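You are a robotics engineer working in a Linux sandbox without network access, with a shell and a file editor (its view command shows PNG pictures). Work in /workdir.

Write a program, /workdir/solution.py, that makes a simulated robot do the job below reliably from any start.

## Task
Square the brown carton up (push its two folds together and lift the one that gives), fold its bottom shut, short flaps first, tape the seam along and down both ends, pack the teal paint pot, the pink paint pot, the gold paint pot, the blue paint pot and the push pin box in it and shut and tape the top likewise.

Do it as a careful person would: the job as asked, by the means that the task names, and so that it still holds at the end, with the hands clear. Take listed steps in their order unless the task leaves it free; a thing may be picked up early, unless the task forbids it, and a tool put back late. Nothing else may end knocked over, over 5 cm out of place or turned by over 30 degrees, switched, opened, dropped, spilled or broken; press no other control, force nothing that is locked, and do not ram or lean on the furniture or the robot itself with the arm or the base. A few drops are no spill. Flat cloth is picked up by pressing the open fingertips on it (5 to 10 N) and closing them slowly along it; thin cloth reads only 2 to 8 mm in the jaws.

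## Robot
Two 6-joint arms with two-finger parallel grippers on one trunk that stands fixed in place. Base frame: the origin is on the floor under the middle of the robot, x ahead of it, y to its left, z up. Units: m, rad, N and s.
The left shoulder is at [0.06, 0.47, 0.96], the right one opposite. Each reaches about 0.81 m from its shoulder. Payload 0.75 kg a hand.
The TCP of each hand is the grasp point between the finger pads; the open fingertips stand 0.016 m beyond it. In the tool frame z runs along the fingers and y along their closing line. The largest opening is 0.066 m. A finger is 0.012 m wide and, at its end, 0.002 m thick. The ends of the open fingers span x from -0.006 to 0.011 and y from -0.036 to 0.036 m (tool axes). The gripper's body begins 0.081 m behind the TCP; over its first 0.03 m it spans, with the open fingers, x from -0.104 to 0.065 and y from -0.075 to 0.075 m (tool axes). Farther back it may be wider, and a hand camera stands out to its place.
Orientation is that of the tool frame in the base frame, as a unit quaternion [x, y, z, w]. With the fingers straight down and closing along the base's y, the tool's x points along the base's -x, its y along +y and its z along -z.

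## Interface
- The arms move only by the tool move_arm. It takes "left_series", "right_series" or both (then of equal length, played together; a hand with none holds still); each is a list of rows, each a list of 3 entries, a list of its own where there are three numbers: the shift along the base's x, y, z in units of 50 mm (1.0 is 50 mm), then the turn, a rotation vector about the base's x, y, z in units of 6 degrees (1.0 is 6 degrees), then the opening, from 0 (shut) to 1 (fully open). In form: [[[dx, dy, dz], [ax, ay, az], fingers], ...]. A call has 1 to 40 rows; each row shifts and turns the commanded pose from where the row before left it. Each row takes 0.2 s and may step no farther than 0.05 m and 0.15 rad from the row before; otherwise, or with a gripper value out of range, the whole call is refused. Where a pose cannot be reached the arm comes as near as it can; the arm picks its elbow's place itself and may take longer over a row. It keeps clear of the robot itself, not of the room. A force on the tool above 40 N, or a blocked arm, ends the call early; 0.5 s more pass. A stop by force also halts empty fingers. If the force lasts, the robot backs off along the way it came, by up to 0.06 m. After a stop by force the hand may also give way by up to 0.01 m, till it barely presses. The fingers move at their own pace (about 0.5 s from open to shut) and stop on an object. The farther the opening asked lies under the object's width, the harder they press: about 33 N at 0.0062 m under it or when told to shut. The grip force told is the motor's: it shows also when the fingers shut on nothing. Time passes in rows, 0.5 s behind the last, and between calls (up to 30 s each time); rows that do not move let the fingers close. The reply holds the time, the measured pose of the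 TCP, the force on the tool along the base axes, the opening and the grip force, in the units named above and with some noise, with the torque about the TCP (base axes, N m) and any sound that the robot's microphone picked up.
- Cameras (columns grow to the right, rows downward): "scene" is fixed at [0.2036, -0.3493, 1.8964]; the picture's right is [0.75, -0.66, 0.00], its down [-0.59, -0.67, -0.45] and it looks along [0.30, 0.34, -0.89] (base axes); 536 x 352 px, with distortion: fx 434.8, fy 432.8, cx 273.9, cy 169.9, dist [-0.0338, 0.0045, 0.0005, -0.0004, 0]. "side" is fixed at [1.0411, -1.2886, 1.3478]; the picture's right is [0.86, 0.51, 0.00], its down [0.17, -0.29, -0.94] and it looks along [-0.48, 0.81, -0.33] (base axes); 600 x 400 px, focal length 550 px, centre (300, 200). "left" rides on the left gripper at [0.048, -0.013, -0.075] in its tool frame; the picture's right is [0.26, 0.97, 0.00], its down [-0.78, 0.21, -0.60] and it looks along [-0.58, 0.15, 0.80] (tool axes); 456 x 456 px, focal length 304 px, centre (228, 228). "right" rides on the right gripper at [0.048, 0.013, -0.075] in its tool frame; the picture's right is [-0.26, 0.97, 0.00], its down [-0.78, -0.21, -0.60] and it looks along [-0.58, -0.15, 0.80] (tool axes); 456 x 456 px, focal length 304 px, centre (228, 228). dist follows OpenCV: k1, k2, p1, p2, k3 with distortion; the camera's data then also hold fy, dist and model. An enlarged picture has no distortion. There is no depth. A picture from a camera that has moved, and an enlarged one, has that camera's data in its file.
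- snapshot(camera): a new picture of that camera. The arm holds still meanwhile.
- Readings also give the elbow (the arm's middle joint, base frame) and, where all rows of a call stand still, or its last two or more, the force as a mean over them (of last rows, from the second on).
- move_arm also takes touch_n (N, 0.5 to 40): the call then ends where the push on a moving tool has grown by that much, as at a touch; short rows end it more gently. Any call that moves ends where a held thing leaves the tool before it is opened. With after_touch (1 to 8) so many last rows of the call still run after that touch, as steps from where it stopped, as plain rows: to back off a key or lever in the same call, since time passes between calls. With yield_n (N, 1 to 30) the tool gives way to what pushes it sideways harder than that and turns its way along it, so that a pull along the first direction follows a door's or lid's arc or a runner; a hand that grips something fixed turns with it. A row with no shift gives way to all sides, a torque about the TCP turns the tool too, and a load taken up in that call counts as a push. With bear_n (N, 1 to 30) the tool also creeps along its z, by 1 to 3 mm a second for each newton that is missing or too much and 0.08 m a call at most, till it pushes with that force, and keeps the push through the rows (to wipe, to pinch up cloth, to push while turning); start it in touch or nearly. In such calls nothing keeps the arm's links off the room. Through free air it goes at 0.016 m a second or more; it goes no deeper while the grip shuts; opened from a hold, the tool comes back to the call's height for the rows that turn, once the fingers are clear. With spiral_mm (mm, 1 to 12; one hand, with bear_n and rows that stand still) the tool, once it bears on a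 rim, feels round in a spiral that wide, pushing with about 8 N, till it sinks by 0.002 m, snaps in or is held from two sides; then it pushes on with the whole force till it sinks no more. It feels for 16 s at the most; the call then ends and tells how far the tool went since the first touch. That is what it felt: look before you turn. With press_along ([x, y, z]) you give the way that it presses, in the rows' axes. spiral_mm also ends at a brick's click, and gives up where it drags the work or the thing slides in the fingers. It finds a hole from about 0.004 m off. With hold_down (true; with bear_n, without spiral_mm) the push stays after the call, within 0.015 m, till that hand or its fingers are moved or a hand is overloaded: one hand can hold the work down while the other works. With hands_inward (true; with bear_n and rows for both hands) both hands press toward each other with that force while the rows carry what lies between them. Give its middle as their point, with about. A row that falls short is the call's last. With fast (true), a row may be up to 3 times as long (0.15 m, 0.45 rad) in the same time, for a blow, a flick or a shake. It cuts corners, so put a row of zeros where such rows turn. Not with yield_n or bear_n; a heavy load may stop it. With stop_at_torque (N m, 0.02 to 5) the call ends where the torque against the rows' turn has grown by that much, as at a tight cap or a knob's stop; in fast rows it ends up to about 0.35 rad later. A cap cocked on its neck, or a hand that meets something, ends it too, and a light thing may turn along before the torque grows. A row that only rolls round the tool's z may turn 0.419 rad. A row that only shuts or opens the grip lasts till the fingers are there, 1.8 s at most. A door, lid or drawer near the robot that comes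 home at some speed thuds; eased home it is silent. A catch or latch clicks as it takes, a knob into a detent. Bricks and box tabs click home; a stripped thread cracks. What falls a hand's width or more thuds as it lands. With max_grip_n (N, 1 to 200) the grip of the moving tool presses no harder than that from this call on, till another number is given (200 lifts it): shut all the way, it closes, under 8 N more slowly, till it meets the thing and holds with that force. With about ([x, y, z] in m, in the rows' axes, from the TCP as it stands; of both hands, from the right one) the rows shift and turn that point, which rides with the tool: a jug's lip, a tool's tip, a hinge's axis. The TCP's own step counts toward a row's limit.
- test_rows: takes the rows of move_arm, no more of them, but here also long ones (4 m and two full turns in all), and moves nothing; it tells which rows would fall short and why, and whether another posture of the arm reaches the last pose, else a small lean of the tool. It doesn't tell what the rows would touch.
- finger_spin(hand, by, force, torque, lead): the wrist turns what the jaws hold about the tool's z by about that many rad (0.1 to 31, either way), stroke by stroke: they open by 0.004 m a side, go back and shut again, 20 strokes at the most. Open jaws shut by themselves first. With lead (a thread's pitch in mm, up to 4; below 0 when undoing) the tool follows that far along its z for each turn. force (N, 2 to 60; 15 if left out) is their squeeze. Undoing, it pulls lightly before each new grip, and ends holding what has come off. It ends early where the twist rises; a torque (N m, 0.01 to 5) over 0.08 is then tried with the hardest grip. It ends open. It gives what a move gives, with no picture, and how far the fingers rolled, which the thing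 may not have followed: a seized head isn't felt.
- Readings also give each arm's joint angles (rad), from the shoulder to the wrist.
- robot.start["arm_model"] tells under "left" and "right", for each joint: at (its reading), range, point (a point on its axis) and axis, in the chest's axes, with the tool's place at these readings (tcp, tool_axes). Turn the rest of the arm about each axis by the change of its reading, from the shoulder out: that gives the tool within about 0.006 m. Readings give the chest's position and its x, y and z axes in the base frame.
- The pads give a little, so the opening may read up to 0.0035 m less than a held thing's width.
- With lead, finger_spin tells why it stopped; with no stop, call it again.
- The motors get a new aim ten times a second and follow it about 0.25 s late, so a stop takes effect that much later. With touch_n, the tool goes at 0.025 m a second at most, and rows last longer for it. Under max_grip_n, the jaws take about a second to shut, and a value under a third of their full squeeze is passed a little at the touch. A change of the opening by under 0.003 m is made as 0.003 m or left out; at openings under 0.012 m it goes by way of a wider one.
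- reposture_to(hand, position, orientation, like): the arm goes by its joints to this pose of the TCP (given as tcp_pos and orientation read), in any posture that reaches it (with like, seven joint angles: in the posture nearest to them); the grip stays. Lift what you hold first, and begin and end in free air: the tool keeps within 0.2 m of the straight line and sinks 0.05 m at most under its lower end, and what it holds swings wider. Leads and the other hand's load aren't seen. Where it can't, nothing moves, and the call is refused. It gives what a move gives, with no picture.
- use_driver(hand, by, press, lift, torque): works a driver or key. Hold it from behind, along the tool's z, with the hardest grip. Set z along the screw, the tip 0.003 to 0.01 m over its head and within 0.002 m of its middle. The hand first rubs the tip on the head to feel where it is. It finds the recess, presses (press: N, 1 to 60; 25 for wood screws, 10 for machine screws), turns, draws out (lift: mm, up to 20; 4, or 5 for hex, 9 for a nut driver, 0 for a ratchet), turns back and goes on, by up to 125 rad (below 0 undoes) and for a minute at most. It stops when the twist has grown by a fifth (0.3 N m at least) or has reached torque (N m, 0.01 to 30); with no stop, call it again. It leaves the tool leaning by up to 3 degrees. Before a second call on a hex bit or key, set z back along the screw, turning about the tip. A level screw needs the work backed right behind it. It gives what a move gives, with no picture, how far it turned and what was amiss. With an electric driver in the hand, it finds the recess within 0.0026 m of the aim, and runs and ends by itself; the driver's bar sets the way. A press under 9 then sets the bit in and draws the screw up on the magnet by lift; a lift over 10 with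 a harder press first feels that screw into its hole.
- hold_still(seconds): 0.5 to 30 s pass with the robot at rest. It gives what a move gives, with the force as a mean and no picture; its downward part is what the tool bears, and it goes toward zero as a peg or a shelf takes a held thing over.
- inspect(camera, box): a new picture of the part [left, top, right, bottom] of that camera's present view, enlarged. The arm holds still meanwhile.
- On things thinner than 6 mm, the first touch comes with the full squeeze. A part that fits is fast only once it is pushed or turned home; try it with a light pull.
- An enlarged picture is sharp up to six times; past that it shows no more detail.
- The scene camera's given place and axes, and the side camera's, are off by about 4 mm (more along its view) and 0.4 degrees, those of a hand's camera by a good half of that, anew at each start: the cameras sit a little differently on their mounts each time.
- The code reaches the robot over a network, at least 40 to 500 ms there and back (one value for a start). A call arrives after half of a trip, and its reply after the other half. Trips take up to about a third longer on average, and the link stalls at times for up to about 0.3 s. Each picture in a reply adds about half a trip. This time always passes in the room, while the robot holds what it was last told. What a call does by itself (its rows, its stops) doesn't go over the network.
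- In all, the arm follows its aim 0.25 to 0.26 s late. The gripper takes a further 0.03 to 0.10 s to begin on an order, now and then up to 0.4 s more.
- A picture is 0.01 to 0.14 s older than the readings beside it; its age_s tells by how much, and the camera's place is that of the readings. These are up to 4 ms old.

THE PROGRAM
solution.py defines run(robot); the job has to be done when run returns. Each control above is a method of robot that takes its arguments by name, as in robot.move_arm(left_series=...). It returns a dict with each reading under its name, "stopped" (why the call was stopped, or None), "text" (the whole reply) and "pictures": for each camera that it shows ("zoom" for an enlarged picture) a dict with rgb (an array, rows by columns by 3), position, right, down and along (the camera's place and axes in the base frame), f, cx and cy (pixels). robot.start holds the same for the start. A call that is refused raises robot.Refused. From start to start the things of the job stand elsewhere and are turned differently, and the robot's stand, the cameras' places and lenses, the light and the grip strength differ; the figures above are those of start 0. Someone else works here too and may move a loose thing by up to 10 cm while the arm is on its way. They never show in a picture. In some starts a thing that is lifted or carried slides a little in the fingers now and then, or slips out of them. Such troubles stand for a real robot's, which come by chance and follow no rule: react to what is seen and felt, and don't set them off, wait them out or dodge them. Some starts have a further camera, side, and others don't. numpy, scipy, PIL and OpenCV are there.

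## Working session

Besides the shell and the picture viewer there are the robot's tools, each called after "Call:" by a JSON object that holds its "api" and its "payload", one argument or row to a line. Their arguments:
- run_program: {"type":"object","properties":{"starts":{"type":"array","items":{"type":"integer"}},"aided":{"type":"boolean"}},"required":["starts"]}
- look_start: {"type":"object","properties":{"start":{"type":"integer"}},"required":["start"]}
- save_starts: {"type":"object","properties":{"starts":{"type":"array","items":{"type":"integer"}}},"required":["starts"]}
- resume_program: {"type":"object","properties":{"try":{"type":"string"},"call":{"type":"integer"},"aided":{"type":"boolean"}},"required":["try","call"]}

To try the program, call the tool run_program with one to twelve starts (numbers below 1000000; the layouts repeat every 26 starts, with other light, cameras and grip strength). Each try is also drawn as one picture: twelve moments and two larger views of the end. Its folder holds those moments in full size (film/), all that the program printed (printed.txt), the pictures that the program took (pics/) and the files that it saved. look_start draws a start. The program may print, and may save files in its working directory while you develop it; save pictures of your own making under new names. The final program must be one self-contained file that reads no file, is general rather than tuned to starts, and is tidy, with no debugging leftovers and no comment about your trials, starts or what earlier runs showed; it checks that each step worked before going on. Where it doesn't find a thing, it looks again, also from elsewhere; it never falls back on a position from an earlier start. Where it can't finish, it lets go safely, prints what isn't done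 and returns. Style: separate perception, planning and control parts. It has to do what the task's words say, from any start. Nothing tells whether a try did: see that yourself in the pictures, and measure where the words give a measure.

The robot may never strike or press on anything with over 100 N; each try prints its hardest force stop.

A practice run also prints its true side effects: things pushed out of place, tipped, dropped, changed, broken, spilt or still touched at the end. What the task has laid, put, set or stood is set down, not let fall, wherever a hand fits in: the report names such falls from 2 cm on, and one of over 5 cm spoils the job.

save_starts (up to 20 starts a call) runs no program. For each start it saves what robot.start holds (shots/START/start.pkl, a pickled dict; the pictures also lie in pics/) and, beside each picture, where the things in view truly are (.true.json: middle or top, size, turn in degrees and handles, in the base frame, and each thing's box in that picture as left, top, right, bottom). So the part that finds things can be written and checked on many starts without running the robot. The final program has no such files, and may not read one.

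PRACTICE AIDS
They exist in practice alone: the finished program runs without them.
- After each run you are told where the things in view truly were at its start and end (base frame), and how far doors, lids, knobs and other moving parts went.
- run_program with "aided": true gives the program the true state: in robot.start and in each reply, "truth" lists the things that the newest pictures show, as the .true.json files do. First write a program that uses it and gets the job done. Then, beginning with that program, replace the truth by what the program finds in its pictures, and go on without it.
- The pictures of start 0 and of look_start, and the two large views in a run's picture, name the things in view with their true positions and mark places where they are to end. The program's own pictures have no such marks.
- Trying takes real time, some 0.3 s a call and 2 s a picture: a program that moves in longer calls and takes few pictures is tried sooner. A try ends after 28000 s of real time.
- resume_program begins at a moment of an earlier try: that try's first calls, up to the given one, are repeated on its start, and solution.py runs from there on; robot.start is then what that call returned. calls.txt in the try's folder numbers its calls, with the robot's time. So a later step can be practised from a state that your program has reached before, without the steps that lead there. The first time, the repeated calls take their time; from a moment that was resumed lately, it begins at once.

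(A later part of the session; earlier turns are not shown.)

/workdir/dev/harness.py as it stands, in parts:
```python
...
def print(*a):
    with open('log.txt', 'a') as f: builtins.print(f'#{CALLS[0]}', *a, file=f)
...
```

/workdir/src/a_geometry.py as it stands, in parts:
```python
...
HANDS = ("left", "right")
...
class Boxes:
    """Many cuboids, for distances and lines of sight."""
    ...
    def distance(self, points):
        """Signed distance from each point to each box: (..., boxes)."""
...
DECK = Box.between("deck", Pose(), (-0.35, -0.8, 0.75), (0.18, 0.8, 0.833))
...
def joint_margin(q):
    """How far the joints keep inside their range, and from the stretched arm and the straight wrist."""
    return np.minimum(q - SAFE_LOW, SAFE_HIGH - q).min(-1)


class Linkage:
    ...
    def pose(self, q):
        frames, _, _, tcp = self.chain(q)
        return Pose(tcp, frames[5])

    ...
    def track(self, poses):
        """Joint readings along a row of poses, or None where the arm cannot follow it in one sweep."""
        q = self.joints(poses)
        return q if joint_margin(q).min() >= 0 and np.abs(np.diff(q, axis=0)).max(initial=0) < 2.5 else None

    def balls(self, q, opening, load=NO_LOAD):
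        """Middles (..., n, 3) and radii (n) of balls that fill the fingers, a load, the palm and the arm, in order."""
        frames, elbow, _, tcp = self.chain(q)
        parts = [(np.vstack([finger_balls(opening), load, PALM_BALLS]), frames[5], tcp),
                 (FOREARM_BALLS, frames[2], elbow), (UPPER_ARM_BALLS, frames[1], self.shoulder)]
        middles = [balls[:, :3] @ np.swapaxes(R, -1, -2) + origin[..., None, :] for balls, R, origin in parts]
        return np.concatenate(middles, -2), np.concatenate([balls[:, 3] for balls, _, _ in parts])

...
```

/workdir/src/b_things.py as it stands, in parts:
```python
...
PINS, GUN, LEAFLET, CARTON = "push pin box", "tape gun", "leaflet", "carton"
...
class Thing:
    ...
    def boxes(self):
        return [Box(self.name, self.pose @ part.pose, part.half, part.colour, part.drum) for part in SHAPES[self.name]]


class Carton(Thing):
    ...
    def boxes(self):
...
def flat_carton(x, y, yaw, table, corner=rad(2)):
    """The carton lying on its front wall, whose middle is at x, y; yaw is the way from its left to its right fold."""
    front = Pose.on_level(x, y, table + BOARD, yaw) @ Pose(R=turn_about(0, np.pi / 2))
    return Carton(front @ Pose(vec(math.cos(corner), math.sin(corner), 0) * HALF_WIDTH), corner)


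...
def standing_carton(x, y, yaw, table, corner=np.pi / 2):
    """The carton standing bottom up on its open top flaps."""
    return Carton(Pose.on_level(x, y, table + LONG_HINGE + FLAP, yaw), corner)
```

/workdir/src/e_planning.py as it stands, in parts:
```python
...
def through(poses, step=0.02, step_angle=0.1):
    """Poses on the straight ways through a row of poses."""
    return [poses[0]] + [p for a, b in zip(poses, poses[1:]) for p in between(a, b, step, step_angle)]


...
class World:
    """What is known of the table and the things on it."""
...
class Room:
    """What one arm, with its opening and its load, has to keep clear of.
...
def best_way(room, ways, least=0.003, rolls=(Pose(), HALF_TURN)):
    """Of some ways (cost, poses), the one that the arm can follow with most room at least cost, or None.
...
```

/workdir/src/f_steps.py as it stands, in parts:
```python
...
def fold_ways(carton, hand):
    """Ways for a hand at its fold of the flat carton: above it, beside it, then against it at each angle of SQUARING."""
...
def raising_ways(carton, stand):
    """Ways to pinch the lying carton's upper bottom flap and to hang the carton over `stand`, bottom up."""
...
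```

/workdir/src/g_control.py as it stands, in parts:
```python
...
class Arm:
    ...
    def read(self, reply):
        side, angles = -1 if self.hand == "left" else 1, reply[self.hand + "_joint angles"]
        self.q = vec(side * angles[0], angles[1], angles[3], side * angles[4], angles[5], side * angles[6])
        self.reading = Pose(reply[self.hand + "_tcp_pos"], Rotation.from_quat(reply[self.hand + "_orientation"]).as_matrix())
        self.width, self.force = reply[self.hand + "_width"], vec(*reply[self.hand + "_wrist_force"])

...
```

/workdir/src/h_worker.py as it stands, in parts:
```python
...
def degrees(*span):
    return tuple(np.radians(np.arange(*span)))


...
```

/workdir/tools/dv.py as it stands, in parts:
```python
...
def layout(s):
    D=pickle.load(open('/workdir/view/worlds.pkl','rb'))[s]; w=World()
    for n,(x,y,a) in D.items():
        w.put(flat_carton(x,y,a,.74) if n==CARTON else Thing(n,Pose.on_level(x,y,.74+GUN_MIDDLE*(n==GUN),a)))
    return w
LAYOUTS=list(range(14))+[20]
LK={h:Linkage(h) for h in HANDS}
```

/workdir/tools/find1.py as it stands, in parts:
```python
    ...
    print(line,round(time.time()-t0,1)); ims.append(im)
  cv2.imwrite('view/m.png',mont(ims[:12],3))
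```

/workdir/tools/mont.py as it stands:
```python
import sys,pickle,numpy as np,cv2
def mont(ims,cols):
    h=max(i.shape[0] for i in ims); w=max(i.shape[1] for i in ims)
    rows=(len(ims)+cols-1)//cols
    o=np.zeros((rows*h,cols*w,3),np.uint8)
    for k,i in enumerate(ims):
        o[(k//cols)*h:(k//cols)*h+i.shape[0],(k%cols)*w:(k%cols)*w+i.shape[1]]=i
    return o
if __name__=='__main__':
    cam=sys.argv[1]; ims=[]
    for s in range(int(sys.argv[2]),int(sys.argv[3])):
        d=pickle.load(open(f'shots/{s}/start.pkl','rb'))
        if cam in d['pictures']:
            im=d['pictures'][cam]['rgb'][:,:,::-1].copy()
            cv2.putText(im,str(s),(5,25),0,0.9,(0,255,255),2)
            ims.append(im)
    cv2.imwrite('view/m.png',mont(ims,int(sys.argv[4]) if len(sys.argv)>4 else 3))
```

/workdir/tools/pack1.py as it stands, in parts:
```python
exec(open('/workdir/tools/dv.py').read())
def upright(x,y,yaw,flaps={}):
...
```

```bash
cd /workdir; for i in 20 21 22 23 24 30 31 32 33 34 35 36; do echo "--- e$i"; cat dev/e$i.py; done
```

```text
--- e20
def run(robot):
    b=Bot(robot,('035',112,20))
    Z=A([0,0,1.]); ex=A([1,0,0.]); ey=A([0,1,0.])
    c=A([.3765,.0035,.908])
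    R=tool(-Z-ey*.12,x=-ey)
    def P(l,h,g=0): return tip(c+ex*(l-.004)+ey*.03+Z*h,R),R,g
    def pose(s,a,r,lean,off=0):
        R=tool(-Z-s*ey*np.tan(rad(lean)),x=-s*ey)
        d=Z*np.cos(rad(a))-s*ey*np.sin(rad(a)); n=Z*np.sin(rad(a))+s*ey*np.cos(rad(a))
        return tip(c+Z*.004+s*ey*.077+d*r+n*(.004+off)-ex*.004,R),R,0
    def up(p,h): return (p[0]+Z*h,p[1],p[2])
    b.go('left',P(0,.04,.8))
    for h,w in ((.012,.8),(0,.75),(-.012,.69),(-.022,.64)):
        b.go('left',P(0,h,w),v=.006); b.angles()
    b.goq('right',*up(pose(-1,0,.055,55,.03),.03),branch=1)
    b.go('right',pose(-1,0,.055,55,.015))
    for a in (15,30,45,55):
        b.go('right',pose(-1,a,.05,55),v=.01); b.angles()
    b.zoom('side',c,.22); b.zoom('scene',c,.2)
    b.go('left',P(0,-.01,.4),P(0,.03,.3),(P(0,.085,0)[0]+ey*.03,tool(-Z-ey*.4,x=-ey),0)); b.angles()
    b.go('left',up(pose(1,0,.055,35,.03),.04),pose(1,0,.055,35,.015))
    for a,a2 in ((15,55),(35,55),(55,55),(75,75),(95,95),(110,110)):
        b.go2([pose(1,a,.05,35)],[pose(-1,a2,.05,40)],v=.01); b.angles()
    b.r.hold_still(seconds=5)
    b.zoom('side',c,.22)
    b.go2([up(pose(1,60,.05,35,.03),.02)],[up(pose(-1,60,.05,35,.03),.02)],quiet=True); b.angles()
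    b.zoom('side',c,.22)
    b.truth('carton','wall')
--- e21
def run(robot):
    b=Bot(robot,('035',112,20))
    Z=A([0,0,1.]); ex=A([1,0,0.]); ey=A([0,1,0.])
    c=A([.3765,.0035,.908])
    R=tool(-Z-ey*.1,x=-ey)
    def P(l,h,g=0): return tip(c+ex*(l-.004)+ey*.03+Z*h,R),R,g
    def pose(s,a,r,lean,off=0):
        R=tool(-Z-s*ey*np.tan(rad(lean)),x=-s*ey)
        d=Z*np.cos(rad(a))-s*ey*np.sin(rad(a)); n=Z*np.sin(rad(a))+s*ey*np.cos(rad(a))
        return tip(c+Z*.004+s*ey*.077+d*r+n*(.004+off)-ex*.004,R),R,0
    def up(p,h): return (p[0]+Z*h,p[1],p[2])
    w=.057
    b.go('left',P(0,.05,w/.066))
    for h in (.015,.008,.001,-.006,-.013,-.02,-.027):
        b.go('left',P(0,h,w/.066),v=.006); b.angles()
        if w-b.w['left']>.0045:
            w-=.003; b.go('left',(None,None,w/.066)); b.angles()
    b.goq('right',*up(pose(-1,0,.055,55,.03),.03),branch=1)
    b.go('right',pose(-1,0,.055,55,.015))
    for a in (20,40,60):
        b.go('right',pose(-1,a,.05,55),v=.01); b.angles()
    b.zoom('side',c,.22); b.zoom('scene',c,.2)
    b.truth('carton','wall')
--- e22
def run(robot):
    b=Bot(robot,('038',121,20))
    Z=A([0,0,1.]); ex=A([1,0,0.]); ey=A([0,1,0.])
    c=A([.3785,.002,.914]); L=Rz(rad(1.5))[:,0]; W=np.cross(Z,L)
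    R0=tool(L*np.sin(rad(60))-Z*np.cos(rad(60)),y=W); hg=c-W*.077
    def B(a,back=0,F=np.eye(3)):
        Q=rv(-L*rad(a)); return hg+Q@(-L*.088+Z*.05-R0[:,2]*back),Q@R0@F
    ps=[B(a) for a in (0,20,40,60,75)]; report('right',ps); F=bestflip('right',ps); print(F.diagonal(),(R0@F)[:,0])
    b.goq('right',*B(0,.07,F),.5,branch=1)
    e=b.p['right']-b.cmd['right'][0]
    b.go('right',B(0,0,F),v=.012); b.go('right',(None,None,0)); b.angles()
    for a in (20,40,60):
        b.go('right',B(a-10,0,F),B(a,0,F),v=.01); b.angles()
    b.zoom('side',c,.22); b.zoom('scene',c,.2)
    p,R=b.cmd['left']
    b.go('left',(p+Z*.012,R,.3)); b.go('left',(p+Z*.06,R,0),(p+Z*.11+ey*.04,tool(-Z-ey*.4,x=-ey),0)); b.angles()
    b.truth('carton','wall')
--- e23
def run(robot):
    b=Bot(robot,('039',132,20))
    c=A([.3785,.002,.914]); L=Rz(rad(1.5))[:,0]; W=np.cross(Z,L)
    def B(s,a,back=0,dz=-.008):
        R0=tool(L*np.sin(rad(60))-Z*np.cos(rad(60)),y=W); hg=c+s*W*.077
        Q=rv(s*L*rad(a)); return hg+Q@(-L*.088+Z*.05-R0[:,2]*back)+Z*dz,Q@R0
    b.go('left',(b.cmd['left'][0]+A([-.03,.14,.04]),))
    b.go('right',B(-1,70),B(-1,82),v=.01); b.angles()
    b.r.hold_still(seconds=3)
    b.go('right',B(-1,65),B(-1,48),v=.01); b.angles(); b.go('right',(None,None,.55)); b.go('right',B(-1,48,.06)); b.angles()
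    b.go('right',(b.cmd['right'][0]+A([-.02,-.05,.05]),),(b.cmd['right'][0]+A([.0,-.25,.05]),))
    c,L,W=box(b)
    report('left',[B(1,a) for a in (0,40,80)])
    b.goq('left',*B(1,0,.07),.55,branch=1)
    b.go('left',B(1,0),v=.012); b.go('left',(None,None,0)); b.angles()
    for a in (20,40,60,82):
        b.go('left',B(1,a-10),B(1,a),v=.01); b.angles()
    b.r.hold_still(seconds=3)
    b.go('left',B(1,65),B(1,48),v=.01); b.angles(); b.go('left',(None,None,.55)); b.go('left',B(1,48,.06)); b.angles()
    b.zoom('side',c,.22)
    c,L,W=box(b)
    RL=tool(-Z+L*np.tan(rad(25)),y=W); p=c-L*.055
    b.go('left',(b.cmd['left'][0]+A([0,0,.05]),))
    b.goq('left',tip(p+Z*.08,RL),RL,1,branch=1)
    for h in (.03,.01,-.01,-.025):
        b.go('left',(tip(p+Z*h,RL),),v=.01); b.angles()
    b.zoom('side',c,.22); b.zoom('scene',c,.2)
    b.truth('carton','wall')
    b.goq('right',A([.38,-.44,.95]),tool(-Z,y=ey),1,branch=1)
    b.snap('scene'); b.truth('gun')
    pickgun(b); inhand(b); b.angles()
--- e24
def run(robot):
    b=Bot(robot,('041',152,20))
    c=A([.387,.005,.914]); L=Rz(rad(3))[:,0]; W=np.cross(Z,L)
    def pose(s,a,r,lean,off=0):
        R=tool(-Z-s*W*np.tan(rad(lean)),x=-s*W)
        d=Z*np.cos(rad(a))-s*W*np.sin(rad(a)); n=Z*np.sin(rad(a))+s*W*np.cos(rad(a))
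        return tip(c+s*W*.077+d*r+n*(.004+off)-ex*.004,R),R,0
    def up(p,h): return (p[0]+Z*h,p[1],p[2])
    b.goq('left',*up(pose(1,38,.05,35,.03),.04),branch=1)
    b.goq('right',*up(pose(-1,38,.05,35,.03),.04),branch=1)
    b.go2([pose(1,38,.05,35,.015)],[pose(-1,38,.05,35,.015)])
    for a in (50,70,90,110,125):
        b.go2([pose(1,a,.05,35)],[pose(-1,a,.05,35)],v=.01); b.angles()
    b.r.hold_still(seconds=3)
    b.go2([pose(1,80,.05,35),pose(1,50,.05,35,.02),up(pose(1,50,.05,35,.02),.03)],[pose(-1,80,.05,35),pose(-1,50,.05,35,.02),up(pose(-1,50,.05,35,.02),.03)]); b.angles()
    b.goq('right',A([.38,-.44,.95]),tool(-Z,y=ey),1,branch=1)
    b.snap('scene'); b.truth('carton','wall')
    t=b.T['left wall']['centre']; u=b.T['right wall']['centre']; c=(A(t)+u)/2; c[2]=.914; L=unit(A(u)-t); W=np.cross(Z,L)
    RL=tool(-Z+L*np.tan(rad(25)),y=W); p=c-L*.055
    b.goq('left',tip(p+Z*.08,RL),RL,1,branch=1)
    b.go('left',(tip(p+Z*.05,RL),),v=.01); e=b.p['left']-b.cmd['left'][0]; e[2]=0; p=p-e
    for h in (.03,.01,-.01,-.025):
        b.go('left',(tip(p+Z*h,RL),),v=.01); b.angles()
    b.zoom('side',c,.22); b.zoom('scene',c,.2)
    b.truth('carton','wall')
    b.snap('scene'); b.truth('gun')
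    pickgun(b); inhand(b); b.angles()
--- e30
def run(robot):
    b=Bot(robot,('056',176,20))
    b.TT['red tape gun']={'centre': [0.442, -0.421, 0.769],'yaw':10}
    pl,RL=b.cmd['left']; pr,R=b.cmd['right']; o=A([.40,-.03,0])
    an=range(-4,-21,-4)
    b.go2([(o+Rz(rad(a))@(pl-o),Rz(rad(a*.8))@RL) for a in an],[(o+Rz(rad(a))@(pr-o),) for a in an],v=.02)
    p=b.cmd['right'][0]; b.go('right',(p+A([0,0,.1]),),(p+A([-.0,-.15,.1]),))
    b.snap('scene'); b.angles()
    pickgun3(b); g=Gun(b); b.zoom('side',b.p['right'],.2); b.snap('right')
    b.goq('right',*g.pose(.17,.04,5,-.06),0,branch=1); b.snap('scene'); inhand(b); b.angles()
    g.to((.15,-.04,8),v=.012); g.look(.1,r=.2); b.snap('right')
--- e31
def run(robot):
    b=Bot(robot,('057',178,20))
    b.TT['red tape gun']={'centre': [0.442, -0.421, 0.769],'yaw':10}
    pickgun3(b,42); g=Gun(b)
    b.goq('right',*g.pose(.17,.04,5,-.06),0,branch=1); g.to((.15,-.03,8),v=.012)
    g=Gun(b); b.angles(); g.e=A([0,0,.018])
    for i in range(2):
        g.to((.135,-.05,8)); r=rollerat(g); g.e=g.e-g.W*r[1]-Z*(r[2]+.05)
    g.look(.1)
    psi=lambda s: np.interp(s,[0,.06,.12,.2,.24],[8,0,-5,-35,-52])
    stroke(g,[-.05,-.05,-.035,-.02,-.005,.005,.012,.02,.035,.05,.065],psi,look=(-.02,.02,.065))
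    R=tool(-Z*.72-g.W*.6+g.L*.3,x=-g.W); p=b.cmd['left'][0]
    b.go('left',(p+Z*.07,),(p+Z*.07+g.W*.1,)); s=g.c+g.W*.06+g.L*.0
    b.goq('left',tip(s+Z*.04,R),R,0,branch=1); b.go('left',(tip(s-Z*.025,R),),v=.01); b.angles()
    stroke(g,[.08,.1,.12,.14,.16,.18,.2,.22,.235,.245,.255,.27,.285,.30],psi,look=(.14,.235,.27,.30))
--- e32
def rep(g,tag):
    b=g.b; r=rollerat(g)
    print(f'  #{b.n} {tag} r',(r*1e3).round(0),'F',(b.F['right']@g.B).round(0),'w',round(b.w['right']*1e3,1),'q',np.degrees(b.q['right'][3:5]).round(0)); return r
def rel(g,d,dpsi=0,n=None,v=.008,still=0,**kw):
    """shift the roller by d (L,W,Z), turn the gun by dpsi about the roller"""
    b=g.b; p,R=b.cmd['right']; G=R@b.hold[1].T; r=p+G@(ROLLER-b.hold[0]); d=g.B@A(d,float)
    n=n or max(1,int(np.ceil(max(np.linalg.norm(d)/v,abs(dpsi)/3))))
    rows=[(p,R,0)]*still
    for i in range(1,n+1):
        Q=rv(g.W*rad(dpsi)*i/n); rows.append((r+d*i/n+Q@(p-r),Q@R,0))
    out=b.play({'right':rows},quiet=True,**kw); return out
def run(robot):
    b=Bot(robot,('058',193,20))
    g=Gun(b); rep(g,'start')
    o=rel(g,[0,0,0],n=8,bear_n=8,press_along=(-g.L).tolist()); print(o['text']); rep(g,'wall')
    g.look(.1)
    o=rel(g,[0,0,.03],bear_n=8,press_along=(-g.L).tolist()); print(o['text']); rep(g,'up')
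    o=rel(g,[0,0,.02],bear_n=8,press_along=(-g.L).tolist()); rep(g,'up')
    g.look(.1)
    for i in range(4):
        r=rep(g,'edge')
        if r[2]>.004: break
        o=rel(g,[0,0,.008],bear_n=8,press_along=(-g.L).tolist())
    g.look(.1)
--- e33
def run(robot):
    b=Bot(robot); h='right'; D=[]
    p=A([.42,-.3,1.05]); R=tool(-Z+ex*.3,y=ey)
    b.goq(h,p,R,1,branch=1)
    q0=[q for q in ik(h,p,R) if q[4]>0][0]
    print('q0',q0)
    def to(q,rest=0):
        P,Q=fk(h,q); b.play({h:b.path(h,[(P,Q,1)],.03,.1)+[(P,Q,1)]*rest},quiet=True)
        r=b.last; pf,Rf=fk(h,b.q[h])
        print(((q-q0)*1e3).round(0),'err',((b.q[h]-q)*1e3).round(0),'fk-read',((pf-b.p[h])*1e3).round(1),np.degrees(logR(Rf@b.R[h].T)).round(1),'F',b.F[h],r[h+'_wrist_torque'])
    for a in (.1,.2,.19,.18,.17,.16,.15,.14,.12,.1,.05,0,.01,.02,.03,.04,.05,.06,.08,.1):
        to(q0+a*A([1,-1,1,1,1,1]))
    to(q0+.1*A([1,-1,1,1,1,1]),10); to(q0+.1*A([1,-1,1,1,1,1]),20)
    to(q0); to(q0,10); to(q0,20)
--- e34
def rep(g,tag):
    b=g.b; r=rollerat(g)
    print(f'  #{b.n} {tag} r',(r*1e3).round(0),'cmd',(g.u*1e3).round(0),'F',(b.F['right']@g.B).round(0),'w',round(b.w['right']*1e3,1),'q',np.degrees(b.q['right'][3:5]).round(0)); return r
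def mv(g,tag,psi,l=None,z=None,dl=0,dz=0,v=.008):
    if l is not None: g.u[0]=l
    if z is not None: g.u[2]=z
    g.u+=[dl,0,dz]
    g.to((g.u[0],g.u[2],psi,g.u[1]),v=v,quiet=True); r=rep(g,tag); g.u[1]-=.7*(r[1]-g.w0); return r
def run(robot):
    b=Bot(robot,('058',193,20))
    g=Gun(b); g.w0=.003; p,R=b.cmd['right']; G=R@b.hold[1].T; g.u=(p+G@(ROLLER-b.hold[0])-g.c)@g.B; rep(g,'start')
    mv(g,'wall',0,l=.121-.03,dz=.012); r=mv(g,'wall',0,l=.121-.045); g.look(.1)
    l0=r[0]
    while r[0]>l0-.018 and r[2]<.025:
        r=mv(g,'up',-2,dz=.012 if r[2]<-.015 else .005)
    g.look(.1); g.look(.05,cam='scene')
    r=mv(g,'down',-2,z=.012-.012); r=mv(g,'down',-2,z=.012-.022)
    g.look(.1)
    for i in range(8):
        if r[0]>.05: r=mv(g,'top',-4,dl=-.012)
    g.look(.1); g.look(.05,cam='scene'); b.angles()
--- e35
def rep(g,tag):
    b=g.b; r=rollerat(g)
    print(f'  #{b.n} {tag} r',(r*1e3).round(0),'cmd',(g.u*1e3).round(0),'F',(b.F['right']@g.B).round(0),'w',round(b.w['right']*1e3,1),'q',np.degrees(b.q['right'][3:5]).round(0)); return r
def mv(g,tag,psi,l=None,z=None,dl=0,dz=0,v=.008):
    if l is not None: g.u[0]=l
    if z is not None: g.u[2]=z
    g.u+=[dl,0,dz]
    g.to((g.u[0],g.u[2],psi,g.u[1]),v=v,quiet=True); r=rep(g,tag); g.u[1]-=.7*(r[1]-g.w0); return r
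def run(robot):
    b=Bot(robot,('062',213,20))
    g=Gun(b); g.w0=.003; p,R=b.cmd['right']; G=R@b.hold[1].T; g.u=(p+G@(ROLLER-b.hold[0])-g.c)@g.B; rep(g,'start')
    R=tool(-Z*.72-g.W*.6+g.L*.3,x=-g.W); p=b.cmd['left'][0]
    b.go('left',(p+Z*.07,),(p+Z*.07+g.W*.1,)); b.snap('side'); b.angles(); s=g.c+g.W*.062+g.L*.0
    b.goq('left',tip(s+Z*.04,R),R,0,branch=1); b.go('left',(tip(s-Z*.03,R),),v=.01); g.look(0,r=.16); b.angles()
    psi=lambda l: np.interp(l,[-.1,-.05,.04],[-45,-30,-5])
    r=rep(g,'top')
    for i in range(25):
        if r[2]<-.002 or r[0]<-.125: break
        r=mv(g,'top',psi(r[0]),dl=-.015 if r[0]>-.075 else -.006)
        if i==5: g.look(-.05,r=.14)
    g.look(-.08,r=.14); g.look(-.05,cam='scene',r=.16); b.angles()
--- e36
def rep(g,tag):
    b=g.b; r=rollerat(g)
    print(f'  #{b.n} {tag} r',(r*1e3).round(0),'cmd',(g.u*1e3).round(0),'F',(b.F['right']@g.B).round(0),'w',round(b.w['right']*1e3,1),'q',np.degrees(b.q['right'][3:5]).round(0)); return r
def mv(g,tag,psi,l=None,z=None,dl=0,dz=0,v=.008):
    if l is not None: g.u[0]=l
    if z is not None: g.u[2]=z
    g.u+=[dl,0,dz]
    g.to((g.u[0],g.u[2],psi,g.u[1]),v=v,quiet=True); r=rep(g,tag); g.u[1]-=.7*(r[1]-g.w0); return r
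def run(robot):
    b=Bot(robot,('063',233,20))
    g=Gun(b); g.w0=.005; p,R=b.cmd['right']; G=R@b.hold[1].T; g.u=(p+G@(ROLLER-b.hold[0])-g.c)@g.B; rep(g,'start')
    r=mv(g,'edge',-66,l=-.108,z=.004); g.look(-.1,-.02)
    for l in (-.1,-.09,-.08,-.07): r=mv(g,'press',-68,l=l,dz=-.002)
    g.look(-.1,-.02)
    for i in range(10):
        if r[2]<-.042: break
        r=mv(g,'wall',-68,dz=-.01)
    g.look(-.1,-.04)
    for psi in (-58,-48,-40,-33,-26):
        r=mv(g,'cut',psi,dz=.002); g.look(-.1,-.04)
    for i in range(3): r=mv(g,'off',psi,dl=-.04)
    g.look(-.1,-.04); g.look(-.05,cam='scene',r=.2); b.angles()
```

```bash
cd /workdir; cat > tools/lay2.py <<'E'
exec(open('/workdir/tools/dv.py').read())
ims=[]
for s in LAYOUTS:
    w=layout(s); im=np.full((250,400,3),255,'uint8')
    P=lambda p:(int(200-p[1]*280),int(270-p[0]*280))
    for x in np.arange(.1,.95,.1): cv2.line(im,P((x,-.7)),P((x,.7)),(230,230,230))
    for y in np.arange(-.7,.71,.1): cv2.line(im,P((.1,y)),P((.9,y)),(230,230,230) if abs(y)>.01 else (180,180,180))
    cv2.line(im,P((.18,-.7)),P((.18,.7)),(0,0,0))
    for n,t in w.things.items():
        c={'t':(160,160,0),'pi':(200,100,255),'g':(0,200,230),'b':(255,0,0),'pu':(160,0,160),'ta':(0,0,255),'c':(40,100,150),'l':(90,90,90)}
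        c=c.get(n[:2],c.get(n[0]))
        for b in t.boxes():
            if b.drum: cv2.circle(im,P(b.pose.p),int(b.half[0]*280),c)
            else:
                pts=b.pose(np.array(list(itertools.product((-1,1),repeat=3)))*b.half)
                cv2.polylines(im,[cv2.convexHull(np.array([P(p) for p in pts]))],True,c)
    cv2.putText(im,str(s),(5,20),0,.6,(0,0,0),2); ims.append(im)
cv2.imwrite('view/m.png',mont(ims,4))
E
python3 tools/lay2.py; cat tools/pack1.py
```

```text
exec(open('/workdir/tools/dv.py').read())
def upright(x,y,yaw,flaps={}):
    f={(w,BOTTOM):rad(90) for w in WALLS}; f.update({(w,TOP):0. for w in WALLS}); f.update(flaps)
    return Carton(Pose.on_level(x,y,.74+LONG_HINGE+BOARD/2,yaw)@Pose(R=turn_about(0,np.pi)),rad(90),f)
for name,fl in (('none',{}),('long',{(w,TOP):rad(-40) for w in LONG_WALLS}),('all',{(w,TOP):rad(-40) for w in WALLS})):
  C=upright(.41,-.045,rad(-35),fl); B=[b for b in C.boxes() if not(isinstance(b.name,tuple) and b.name[1]==BOTTOM)]
  F=Pose.on_level(.41,-.045,.747,rad(-35))
  for h in HANDS:
    room=Room(h,.057,B); print(name,h)
    for w in (.045,.03,.015,0,-.015,-.03,-.045):
        row=''
        for l in np.arange(-.075,.076,.025):
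            qs=[];ks=[]
            for az in range(0,360,15):
                for tilt in (-30,-20,-10,0,10,20,30,40):
                    R=turn_about(2,rad(az))@turn_about(1,rad(tilt))@tool_axes(-UP,EY)
                    p=F((l,w,.004+.04-.014))-R[:,2]*.014
                    q=joints_for(h,Pose(p,R))
                    if q is not None and joint_margin(q)>0: qs.append(q);ks.append((az,tilt))
            if qs: c=room.clearance(np.array(qs)); k=c.argmax(); row+=f'{c[k]*1e3:4.0f}({ks[k][0]:3d},{ks[k][1]:3d})'
            else: row+='      -      '
        print('  ',row)
```

View /workdir/view/m.png

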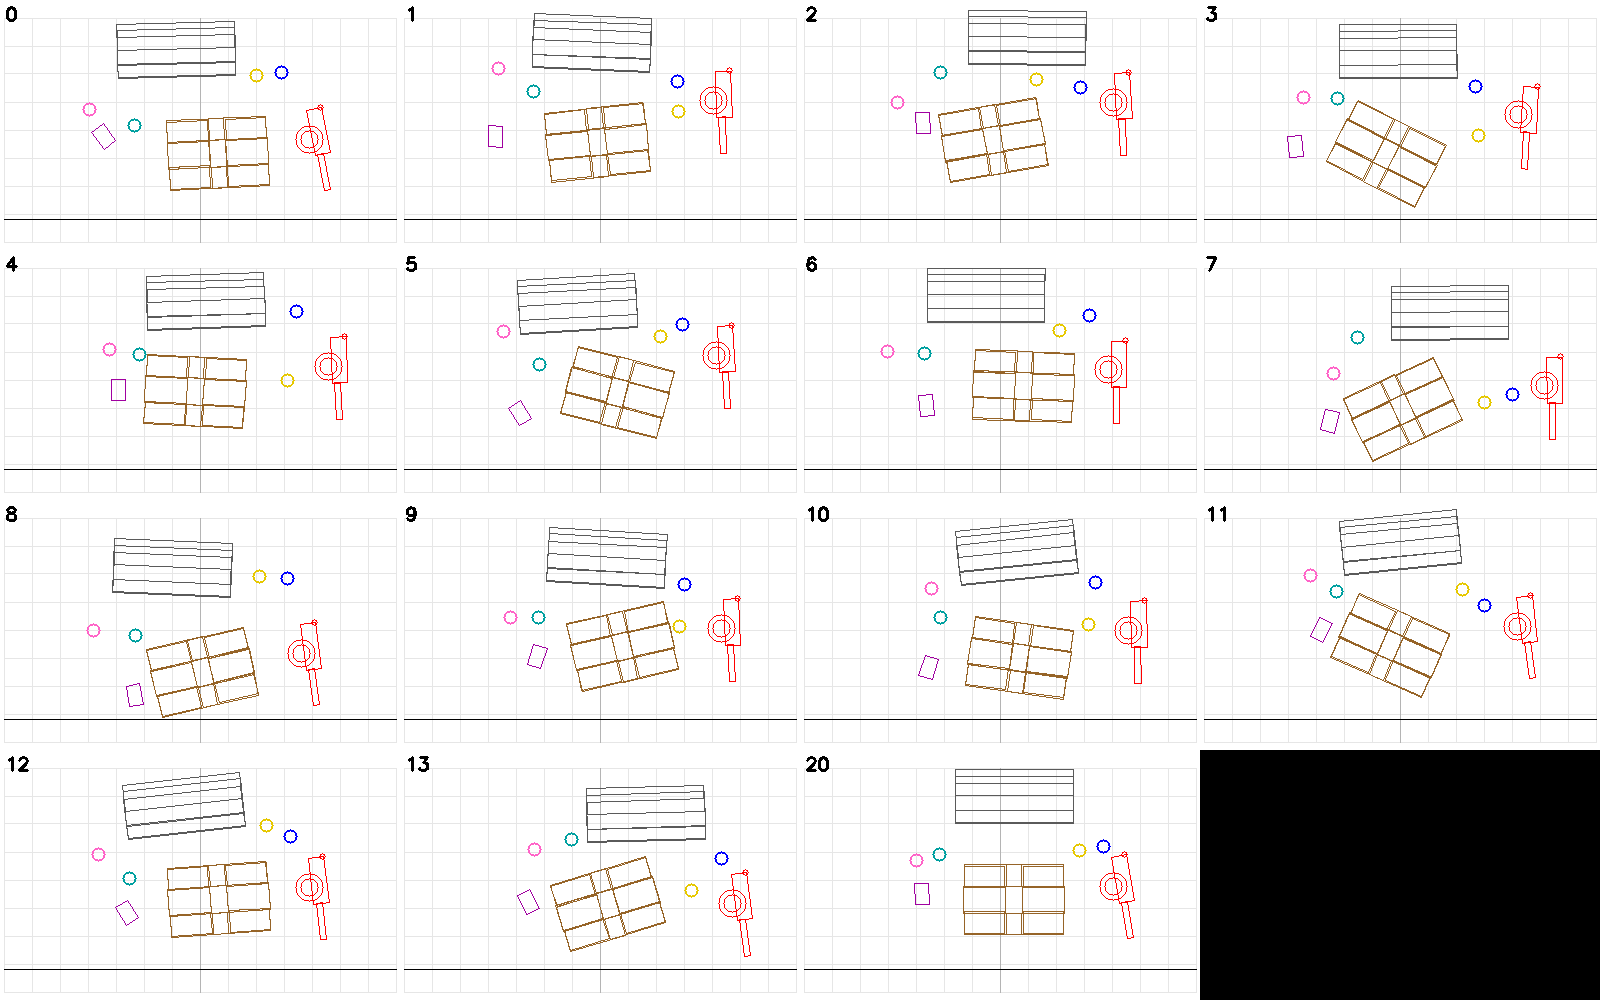

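```bash
cd /workdir; cat > tools/p2.py <<'E'
exec(open('/workdir/tools/dv.py').read())
def gaps(L,way,op,boxes):
    q=L.track(through(way,.02,.15)); m,r=L.balls(q,op); d=(Boxes(boxes).distance(m)-r[:,None]).min((0,1)); out={}
    for b,x in zip(boxes,d): out[b.name]=min(out.get(b.name,1),x)
    return out,joint_margin(q).min()
B=[DECK,World().boxes()[1]]+[b for s in (0,2,6,8,9,12,7,13) for n in (GUN,LEAFLET) for b in layout(s)[n].boxes()]
for x,y,yaw in itertools.product((.41,.44,.47),(.06,.10,.14),(-90,-100,-80)):
    C=flat_carton(x,y,rad(yaw),.74); line=f'{x} {y} {yaw} '
    for h in HANDS:
        ways=list(fold_ways(C,h)); way=best_way(Room(LK[h],.046,B,touching=['table']),ways)
        if way is None: line+=f'{h} NONE | '; continue
        g,m=gaps(LK[h],way,.046,B)
        line+=f'{h} tilt {math.degrees(math.acos(-way[2].R[2,2])):.0f} m {m:.2f} '+' '.join(f'{k[:4]} {v*1e3:.0f}' for k,v in g.items() if v<.03 and k!='table')+' | '
    C=flat_carton(x,y,rad(yaw),.74,rad(34))
    way=best_way(Room(LK['right'],.04,B),raising_ways(C,standing_carton(.41,-.02,rad(-90),.74,rad(47))))
    if way is None: line+='raise NONE'
    else:
        g,m=gaps(LK['right'],way,.04,B); line+=f'raise z {way[1].R[:,2]} m {m:.2f} '+' '.join(f'{k[:4]} {v*1e3:.0f}' for k,v in g.items() if v<.03)
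    print(line)
E
time python3 tools/p2.py
```

```text
0.41 0.06 -90 left tilt 20 m 0.32  | right tilt 20 m 0.33 tape 15 | raise z [ 0.557  0.5   -0.663] m 0.06 deck 18
0.41 0.06 -100 left tilt 20 m 0.38  | right tilt 40 m 0.29 tape 11 | raise NONE
0.41 0.06 -80 left tilt 20 m 0.17  | right tilt 30 m 0.46 tape 17 | raise z [ 0.325  0.775 -0.542] m 0.01 
0.41 0.1 -90 left tilt 20 m 0.32  | right tilt 40 m 0.40 tape 18 | raise z [ 0.557  0.5   -0.663] m 0.10 deck 18
0.41 0.1 -100 left tilt 20 m 0.40  | right tilt 40 m 0.24  | raise NONE
0.41 0.1 -80 left tilt 20 m 0.19  | right tilt 40 m 0.39  | raise NONE
0.41 0.14 -90 left tilt 20 m 0.32  | right tilt 40 m 0.36  | raise z [ 0.557  0.5   -0.663] m 0.14 deck 18
0.41 0.14 -100 left tilt 20 m 0.41  | right tilt 40 m 0.19  | raise NONE
0.41 0.14 -80 left tilt 20 m 0.20  | right tilt 40 m 0.35  | raise NONE
0.44 0.06 -90 left tilt 20 m 0.38  | right tilt 20 m 0.39 tape 17 | raise z [ 0.663  0.5   -0.557] m 0.11 deck 20
0.44 0.06 -100 left tilt 20 m 0.32  | right tilt 20 m 0.21 tape 24 | raise z [ 0.635  0.396 -0.663] m 0.23 deck 23
0.44 0.06 -80 left tilt 20 m 0.22  | right tilt 30 m 0.40 tape 27 | raise z [ 0.411  0.79  -0.455] m 0.01 
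0.44 0.1 -90 left tilt 20 m 0.39  | right tilt 40 m 0.44 tape 21 | raise z [ 0.663  0.5   -0.557] m 0.15 deck 20
0.44 0.1 -100 left tilt 20 m 0.34  | right tilt 40 m 0.27  | raise z [ 0.635  0.396 -0.663] m 0.27 deck 23
0.44 0.1 -80 left tilt 20 m 0.24  | right tilt 40 m 0.33  | raise NONE
0.44 0.14 -90 left tilt 20 m 0.39  | right tilt 40 m 0.41  | raise z [ 0.663  0.5   -0.557] m 0.19 deck 20
0.44 0.14 -100 left tilt 20 m 0.36  | right tilt 40 m 0.22  | raise z [ 0.635  0.396 -0.663] m 0.32 deck 23
0.44 0.14 -80 left tilt 20 m 0.26  | right tilt 40 m 0.28  | raise NONE
0.47 0.06 -90 left tilt 20 m 0.36  | right tilt 20 m 0.46 tape 27 | raise z [ 0.75   0.5   -0.433] m 0.09 deck 22
0.47 0.06 -100 left tilt 20 m 0.26  | right tilt 20 m 0.27 tape 18 | raise z [ 0.74   0.377 -0.557] m 0.27 deck 24
0.47 0.06 -80 left tilt 20 m 0.28  | right tilt 30 m 0.32 tape 22 | raise z [ 0.325  0.775 -0.542] m 0.07 
0.47 0.1 -90 left tilt 20 m 0.38  | right tilt 40 m 0.42  | raise z [ 0.814  0.5   -0.296] m 0.11 deck 20
0.47 0.1 -100 left tilt 20 m 0.28  | right tilt 40 m 0.29 tape 25 | raise z [ 0.74   0.377 -0.557] m 0.31 deck 24
0.47 0.1 -80 left tilt 20 m 0.29  | right tilt 40 m 0.25  | raise z [ 0.325  0.775 -0.542] m 0.03 
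0.47 0.14 -90 left tilt 20 m 0.39  | right tilt 40 m 0.38  | raise z [ 0.814  0.5   -0.296] m 0.15 deck 20
0.47 0.14 -100 left tilt 20 m 0.30  | right tilt 40 m 0.25  | raise z [ 0.74   0.377 -0.557] m 0.36 deck 24
0.47 0.14 -80 left tilt 20 m 0.31  | right tilt 40 m 0.24  | raise NONE
real	0m4.751s
user	0m7.557s
sys	0m0.472s
```

```bash
cd /workdir; for i in 5 6 7 8 9 10 18 19; do echo "--- e$i"; cat dev/e$i.py; done | cut -c1-220; sed -n 260,300p dev/lib0.py
```

```text
--- e5
def run(robot):
    b=Bot(robot)
    o,X,Y,Z=cframe(b)
    def C(x,y,z): return o+x*X+y*Y+z*Z
    def tl(a,D): return -Z*np.cos(rad(a))+D*np.sin(rad(a))
    RL=tool(tl(30,Y),y=-X); RR=tool(tl(-42,X),x=-Y)
    up=RR[:,1]*np.sign(RR[2,1])
    def tr(p): return tip(p,RR)+up*.034
    def look(): b.zoom('scene',C(.07,0,.05),.22); b.angles()
    b.go2([(tip(C(0,-.15,.08),RL),RL,1)],[(tr(C(.275,0,.08)),RR,1)],quiet=True)
    b.go2([(tip(C(0,-.15,.015),RL),RL,1)],[(tr(C(.275,0,.015)),RR,1)],quiet=True)
    b.go('left',(tip(C(0,-.15,-.01),RL),),v=.004,touch_n=6)
    b.go('right',(tr(C(.275,0,-.015)),),v=.004,touch_n=6)
    pl=b.p['left']-Z*.005; pr=b.p['right']-Z*.004
    b.go('left',(pl+Y*.033,),v=.005); b.angles()
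    b.r.inspect(camera='left',box=[100,80,356,300])
    o,X,Y,Z=cframe(b)
    b.go('right',(pr-X*.028,),v=.005); look()
    for a in (8,16,25):
        r=.145
        b.go('right',(tr(C(.1+r*np.cos(rad(a)),0,r*np.sin(rad(a)))),),v=.005)
        look()
    b.zoom('side',C(.07,0,.05),.22)
--- e6
def run(robot):
    b=Bot(robot)
    o,X,Y,Z=cframe(b); print(o,X)
    def C(x,y,z): return o+x*X+y*Y+z*Z
    def tl(a,D): return -Z*np.cos(rad(a))+D*np.sin(rad(a))
    RL=tool(tl(30,Y),y=-X); RR=tool(tl(-42,X),x=-Y)
    up=RR[:,1]*np.sign(RR[2,1])
    def tr(p): return tip(p,RR)+up*.034
    def look(): b.zoom('scene',C(.07,0,.05),.22); b.angles()
    b.go2([(tip(C(-0.01,-.142,.08),RL),RL,1)],[(tr(C(.275,-.108,.08)),RR,1)],quiet=True)
    b.go2([(tip(C(-0.01,-.142,.015),RL),RL,1)],[(tr(C(.275,-.108,.015)),RR,1)],quiet=True)
    b.go('left',(tip(C(-0.01,-.142,-.01),RL),),v=.004,touch_n=6)
    b.go('right',(tr(C(.275,-.108,-.015)),),v=.004,touch_n=6)
    pl=b.p['left']+Z*.002; pr=b.p['right']-Z*.004
    b.go('left',(pl+Z*.005,),v=.005)
    b.go('left',(pl+Y*.026,),v=.005); b.angles()
    b.go('left',(pl+Y*.026-Z*.012,),v=.005); b.angles()
    b.r.inspect(camera='left',box=[100,80,356,300])
    o,X,Y,Z=cframe(b)
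    b.go('right',(pr-X*.028,),v=.005); look()
    for a in (8,14,20,28):
        r=.145
        b.go('right',(tr(C(.1+r*np.cos(rad(a)),-.108,r*np.sin(rad(a)))),),v=.005)
        look()
    b.zoom('side',C(.07,0,.05),.22)
    b.go('right',(b.p['right']+X*.05,),v=.005); look()
    b.r.hold_still(seconds=5); look()
--- e7
def run(robot):
    b=Bot(robot)
    for aL,aR,dzl,dzr in [(20,40,0,0),(28,35,0,.002),(5,30,0,.0)]:
        print('TRIAL',aL,aR,dzl,dzr)
        o,X,Y,Z=cframe(b); print(o,X)
        def C(x,y,z): return o+x*X+y*Y+z*Z
        def tl(a,D): return -Z*np.cos(rad(a))+D*np.sin(rad(a))
        RL=tool(tl(aL,X),y=Y); RR=tool(tl(-aR,X),y=-Y)
        b.go2([(tip(C(-.125,0,.06),RL),RL,.7)],[(tip(C(.275,0,.06),RR),RR,.7)],quiet=True)
        b.go2([(tip(C(-.125,0,.015),RL),RL,.7)],[(tip(C(.275,0,.015),RR),RR,.7)],quiet=True)
        b.go('left',(tip(C(-.125,0,-.015),RL),),v=.004,touch_n=6)
        b.go('right',(tip(C(.275,0,-.015),RR),),v=.004,touch_n=6)
        zl=b.p['left'][2]; zr=b.p['right'][2]
        want={'left':tip(C(-.105,0,0),RL),'right':tip(C(.255,0,0),RR)}; want['left'][2]=zl+dzl-.001; want['right'][2]=zr+dzr
        RS={'left':RL,'right':RR}
        def step(dl,dr,g=.7,dz=0,quiet=False):
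            n={}
            for h,d in (('left',dl),('right',dr)):
                e=want[h]-b.p[h]; e-=X*(e@X)
                n[h]=(b.cmd[h][0]+g*e+X*d+Z*dz-A([.4*abs(d),0,0])*(b.F[h]@X*np.sign(-d)>8),rv(.5*logR(RS[h]@b.R[h].T))@b.cmd[h][1])
            b.go2([n['left']],[n['right']],v=.004,quiet=quiet)
        step(0,0,0,-.003,True)
        step(.012,-.012,quiet=True)
        for i in range(10):
            step(.007,-.007,quiet=i<3)
            if abs(b.F['right']@X)>22 or b.T['left wall']['now']>4: break
        b.angles()
        for i in range(4):
            want['right'][2]+=.006
            step(.002,-.003,1); b.angles()
        b.zoom('side',C(-.105,0,.0),.05); b.zoom('side',C(.07,0,.05),.22)
        if b.T['left wall']['now']>5: break
        b.go2([(b.p['left']-X*.03,RL)],[(b.p['right']+X*.03-Z*.02,RR)],v=.01,quiet=True)
--- e8
def run(robot):
    b=Bot(robot)
    o,X,Y,Z=cframe(b); print(o,X)
    def C(x,y,z): return o+x*X+y*Y+z*Z
    def tl(a,D): return -Z*np.cos(rad(a))+D*np.sin(rad(a))
    RL=tool(tl(25,X),x=-X); RR=tool(tl(-25,X),x=X)
    b.go2([(tip(C(-.13,-.03,.1),RL),RL,1)],[(tip(C(.28,-.03,.1),RR),RR,1)],quiet=True)
    b.go2([(tip(C(-.12,-.03,.02),RL),RL,1)],[(tip(C(.27,-.03,.02),RR),RR,1)],quiet=True)
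    for h,x in (('left',-.105),('right',.255)):
        CAMS[h]=b.snap(h); b.zoom(h,C(x,-.048,.006),.015)
    RL=tool(tl(20,Y),x=-Y); RR=tool(tl(20,Y),x=-Y)
    b.go2([(tip(C(-.105,-.14,.08),RL),RL,1)],[(tip(C(.255,-.14,.08),RR),RR,1)],quiet=True)
    b.go2([(tip(C(-.105,-.14,.02),RL),RL,1)],[(tip(C(.255,-.14,.02),RR),RR,1)],quiet=True)
    for h,x in (('left',-.105),('right',.255)):
        CAMS[h]=b.snap(h); b.zoom(h,C(x,-.12,.006),.015)
--- e9
def run(robot):
    b=Bot(robot,('020',30,20))
    b.snap('scene')
    o=A([.439,.036,.74]); X=Rz(rad(-92))[:,0]; Y=Rz(rad(-92))[:,1]; Z=A([0,0,1.])
    def C(x,y,z): return o+x*X+y*Y+z*Z
    def tl(a,D): return -Z*np.cos(rad(a))+D*np.sin(rad(a))
    RR=b.cmd['right'][1]
    def arc(a,r=.143,dx=0): return (tip(C(.105+dx+r*np.cos(rad(a)),-.008,.0035+r*np.sin(rad(a))),RR),RR)
    pl=b.cmd['left'][0]
    b.go('left',(pl-X*.015+Z*.01,),(pl-X*.05+Z*.05,),(pl-X*.2+Z*.25,),v=.01); b.angles()
    for a in (95,100,110,120,130):
        b.go('right',arc(a,.14,.0),v=.005); b.angles()
    b.zoom('side',C(.0,0,.05),.22)
    for a in (120,110,100,90,80):
        b.go('right',arc(a,.145,.0),v=.005); b.angles()
    b.go('right',arc(80,.2),v=.005); b.angles()
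    b.r.hold_still(seconds=10); b.angles()
    b.zoom('side',C(.0,0,.05),.22); b.angles()
--- e10
def run(robot):
    b=Bot(robot,('026',47,20))
    o=A([.442,.039,.74]); X=Rz(rad(-91))[:,0]; Y=Rz(rad(-91))[:,1]; Z=A([0,0,1.])
    def C(x,y,z): return o+x*X+y*Y+z*Z
    p0,R0=b.cmd['right']
    def Rt(phi): return rv(-X*rad(phi))@R0
    b.go('right',(p0+Z*.1+Y*.02,),(p0+Z*.16+Y*.04,),v=.015); b.angles()
    b.zoom('side',C(.07,0,.1),.25)
    b.go('right',(p0+Z*.2+Y*.08,Rt(35)),(p0+Z*.18+Y*.13,Rt(70)),v=.015); b.angles()
    b.zoom('side',C(.07,0,.1),.25)
    b.go('right',(p0+Z*.125+Y*.13,Rt(70)),v=.008); b.angles()
    b.go('right',(None,None,1)); b.angles()
    b.zoom('side',C(.07,0,.1),.25); b.truth('carton','wall')
--- e18
def run(robot):
    b=Bot(robot,('033',111,20))
    Z=A([0,0,1.]); ex=A([1,0,0.]); ey=A([0,1,0.])
    c=A([.3765,.0035,.908])
    R=tool(-Z-ey*.1,x=-ey)
    def P(l,h,g=0): return tip(c+ex*(l-.004)+ey*.018+Z*h,R),R,g
    b.go('left',P(-.03,.05,0),P(0,.05,.6))
    b.go('left',P(0,.003,.6),v=.012); b.angles()
    for g in (.7,.8,.9):
        b.go('left',(None,None,g)); b.angles()
    b.zoom('scene',c,.13); b.snap('left')
    b.go('left',P(0,-.007,.87),P(0,-.017,.83),P(0,-.025,.8),v=.005); b.angles()
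    b.zoom('scene',c,.13); b.snap('left'); b.zoom('side',c,.2)
    b.truth('carton','wall')
--- e19
def run(robot):
    b=Bot(robot,('035',112,20))
    Z=A([0,0,1.]); ex=A([1,0,0.]); ey=A([0,1,0.])
    c=A([.3765,.0035,.908])
    R=tool(-Z-ey*.1,x=-ey)
    def P(l,h,g=0): return tip(c+ex*(l-.004)+ey*.018+Z*h,R),R,g
    print('A: force-limited opening')
    b.go('left',P(0,.013,.6),v=.012); b.angles()
    b.go('left',(None,None,1),max_grip_n=4); b.r.hold_still(seconds=1); b.show('left'); b.angles()
    b.go('left',P(0,-.005,1),v=.005); b.angles()
    b.go('left',P(0,-.02,1),v=.005); b.angles()
    b.go('left',P(0,.05,.6),v=.02,max_grip_n=200); b.angles()
    for w in (.82,.7):
        print('B: fixed',w)
        b.go('left',P(0,.04,w))
        for h in (.005,-.01,-.02,-.03):
            b.go('left',P(0,h,w),v=.006); b.angles()
        b.go('left',P(0,.05,.6),v=.02); b.angles()
    return p,R
def pickgun3(b,beta=35,gx=-.046):
    c,G=gunframe(b.TT['red tape gun']); p=c+G@A([gx,-.0176,-.014]); R=G@G2T
    for k in (0,1,-1,2,-2,3,-3,4,-4):
        Q=rv(G[:,0]*rad(k))@R
        qs=[ik('right',p+Z*h,Q) for h in (0,.06,.12,.2)]
        if all(qs) and all(abs(q[0][5])<3.02 and q[0][5]*qs[0][0][5]>0 for q in qs): R=Q; print('lean',k,qs[0][0]); break
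    b.goq('right',p+[0,0,.12],R,.8,branch=1)
    b.go('right',(p+[0,0,.04],R))
    e=b.p['right']-b.cmd['right'][0]; e[2]=0; p=p-e
    b.go('right',(p-[0,0,.018],R),v=.008)
    b.go('right',(None,None,0),max_grip_n=10); p=b.p['right']
    nose=p+G@A([.19,0,-.016])
    b.go('right',*[(nose+rv(G[:,1]*rad(a))@(p-nose)+Z*.012,R) for a in np.linspace(0,beta,8)],v=.012)
    b.snap('side'); inhand(b)
    b.go('right',(None,None,0),(None,None,0),(None,None,0),max_grip_n=200)
    b.go('right',(b.cmd['right'][0]+Z*.1,),v=.012)
    b.snap('side'); inhand(b)
def seam(s,h=.109,r=.012):
    """point and normal (L,Z) of the roller's centre; s from the far edge's start (negative: far wall)"""
    q=np.pi/2*r
    if s<0: return A([h+r,s]),A([1.,0])
    if s<q: n=A([np.cos(s/r),np.sin(s/r)]); return A([h,0])+r*n,n
    s-=q
    if s<2*h: return A([h-s,r]),A([0,1.])
    s-=2*h
    if s<q: n=A([-np.sin(s/r),np.cos(s/r)]); return A([-h,0])+r*n,n
    return A([-h-r,q-s]),A([-1.,0])
def rollerat(g):
    b=g.b; G=b.R['right']@b.hold[1].T
    return (b.p['right']+G@(ROLLER-b.hold[0])-g.c)@g.B
def stroke(g,ss,psi,press=.022,look=()):
    b=g.b
    for s in ss:
        P,n=seam(s); t=A([-n[1],n[0]]); g.bt=getattr(g,'bt',0)
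        Q=P-n*press+t*g.bt
        g.to((Q[0],Q[1],psi(s)),v=.012,quiet=True); r=rollerat(g)
        d=P-r[[0,2]]; g.bt=np.clip(g.bt+.6*d@t,-.03,.035); g.e=g.e-g.W*r[1]*.7
        print(f'  #{b.n} s {s*1e3:.0f} r',(r*1e3).round(0),'bt',round(g.bt*1e3),'F',(b.F['right']@g.B).round(0),'w',round(b.w['right']*1e3,1),'q',np.degrees(b.q['right'][3:5]).round(0))
        if any(abs(s-x)<1e-4 for x in look): g.look(P[0]*.8,r=.12)
```

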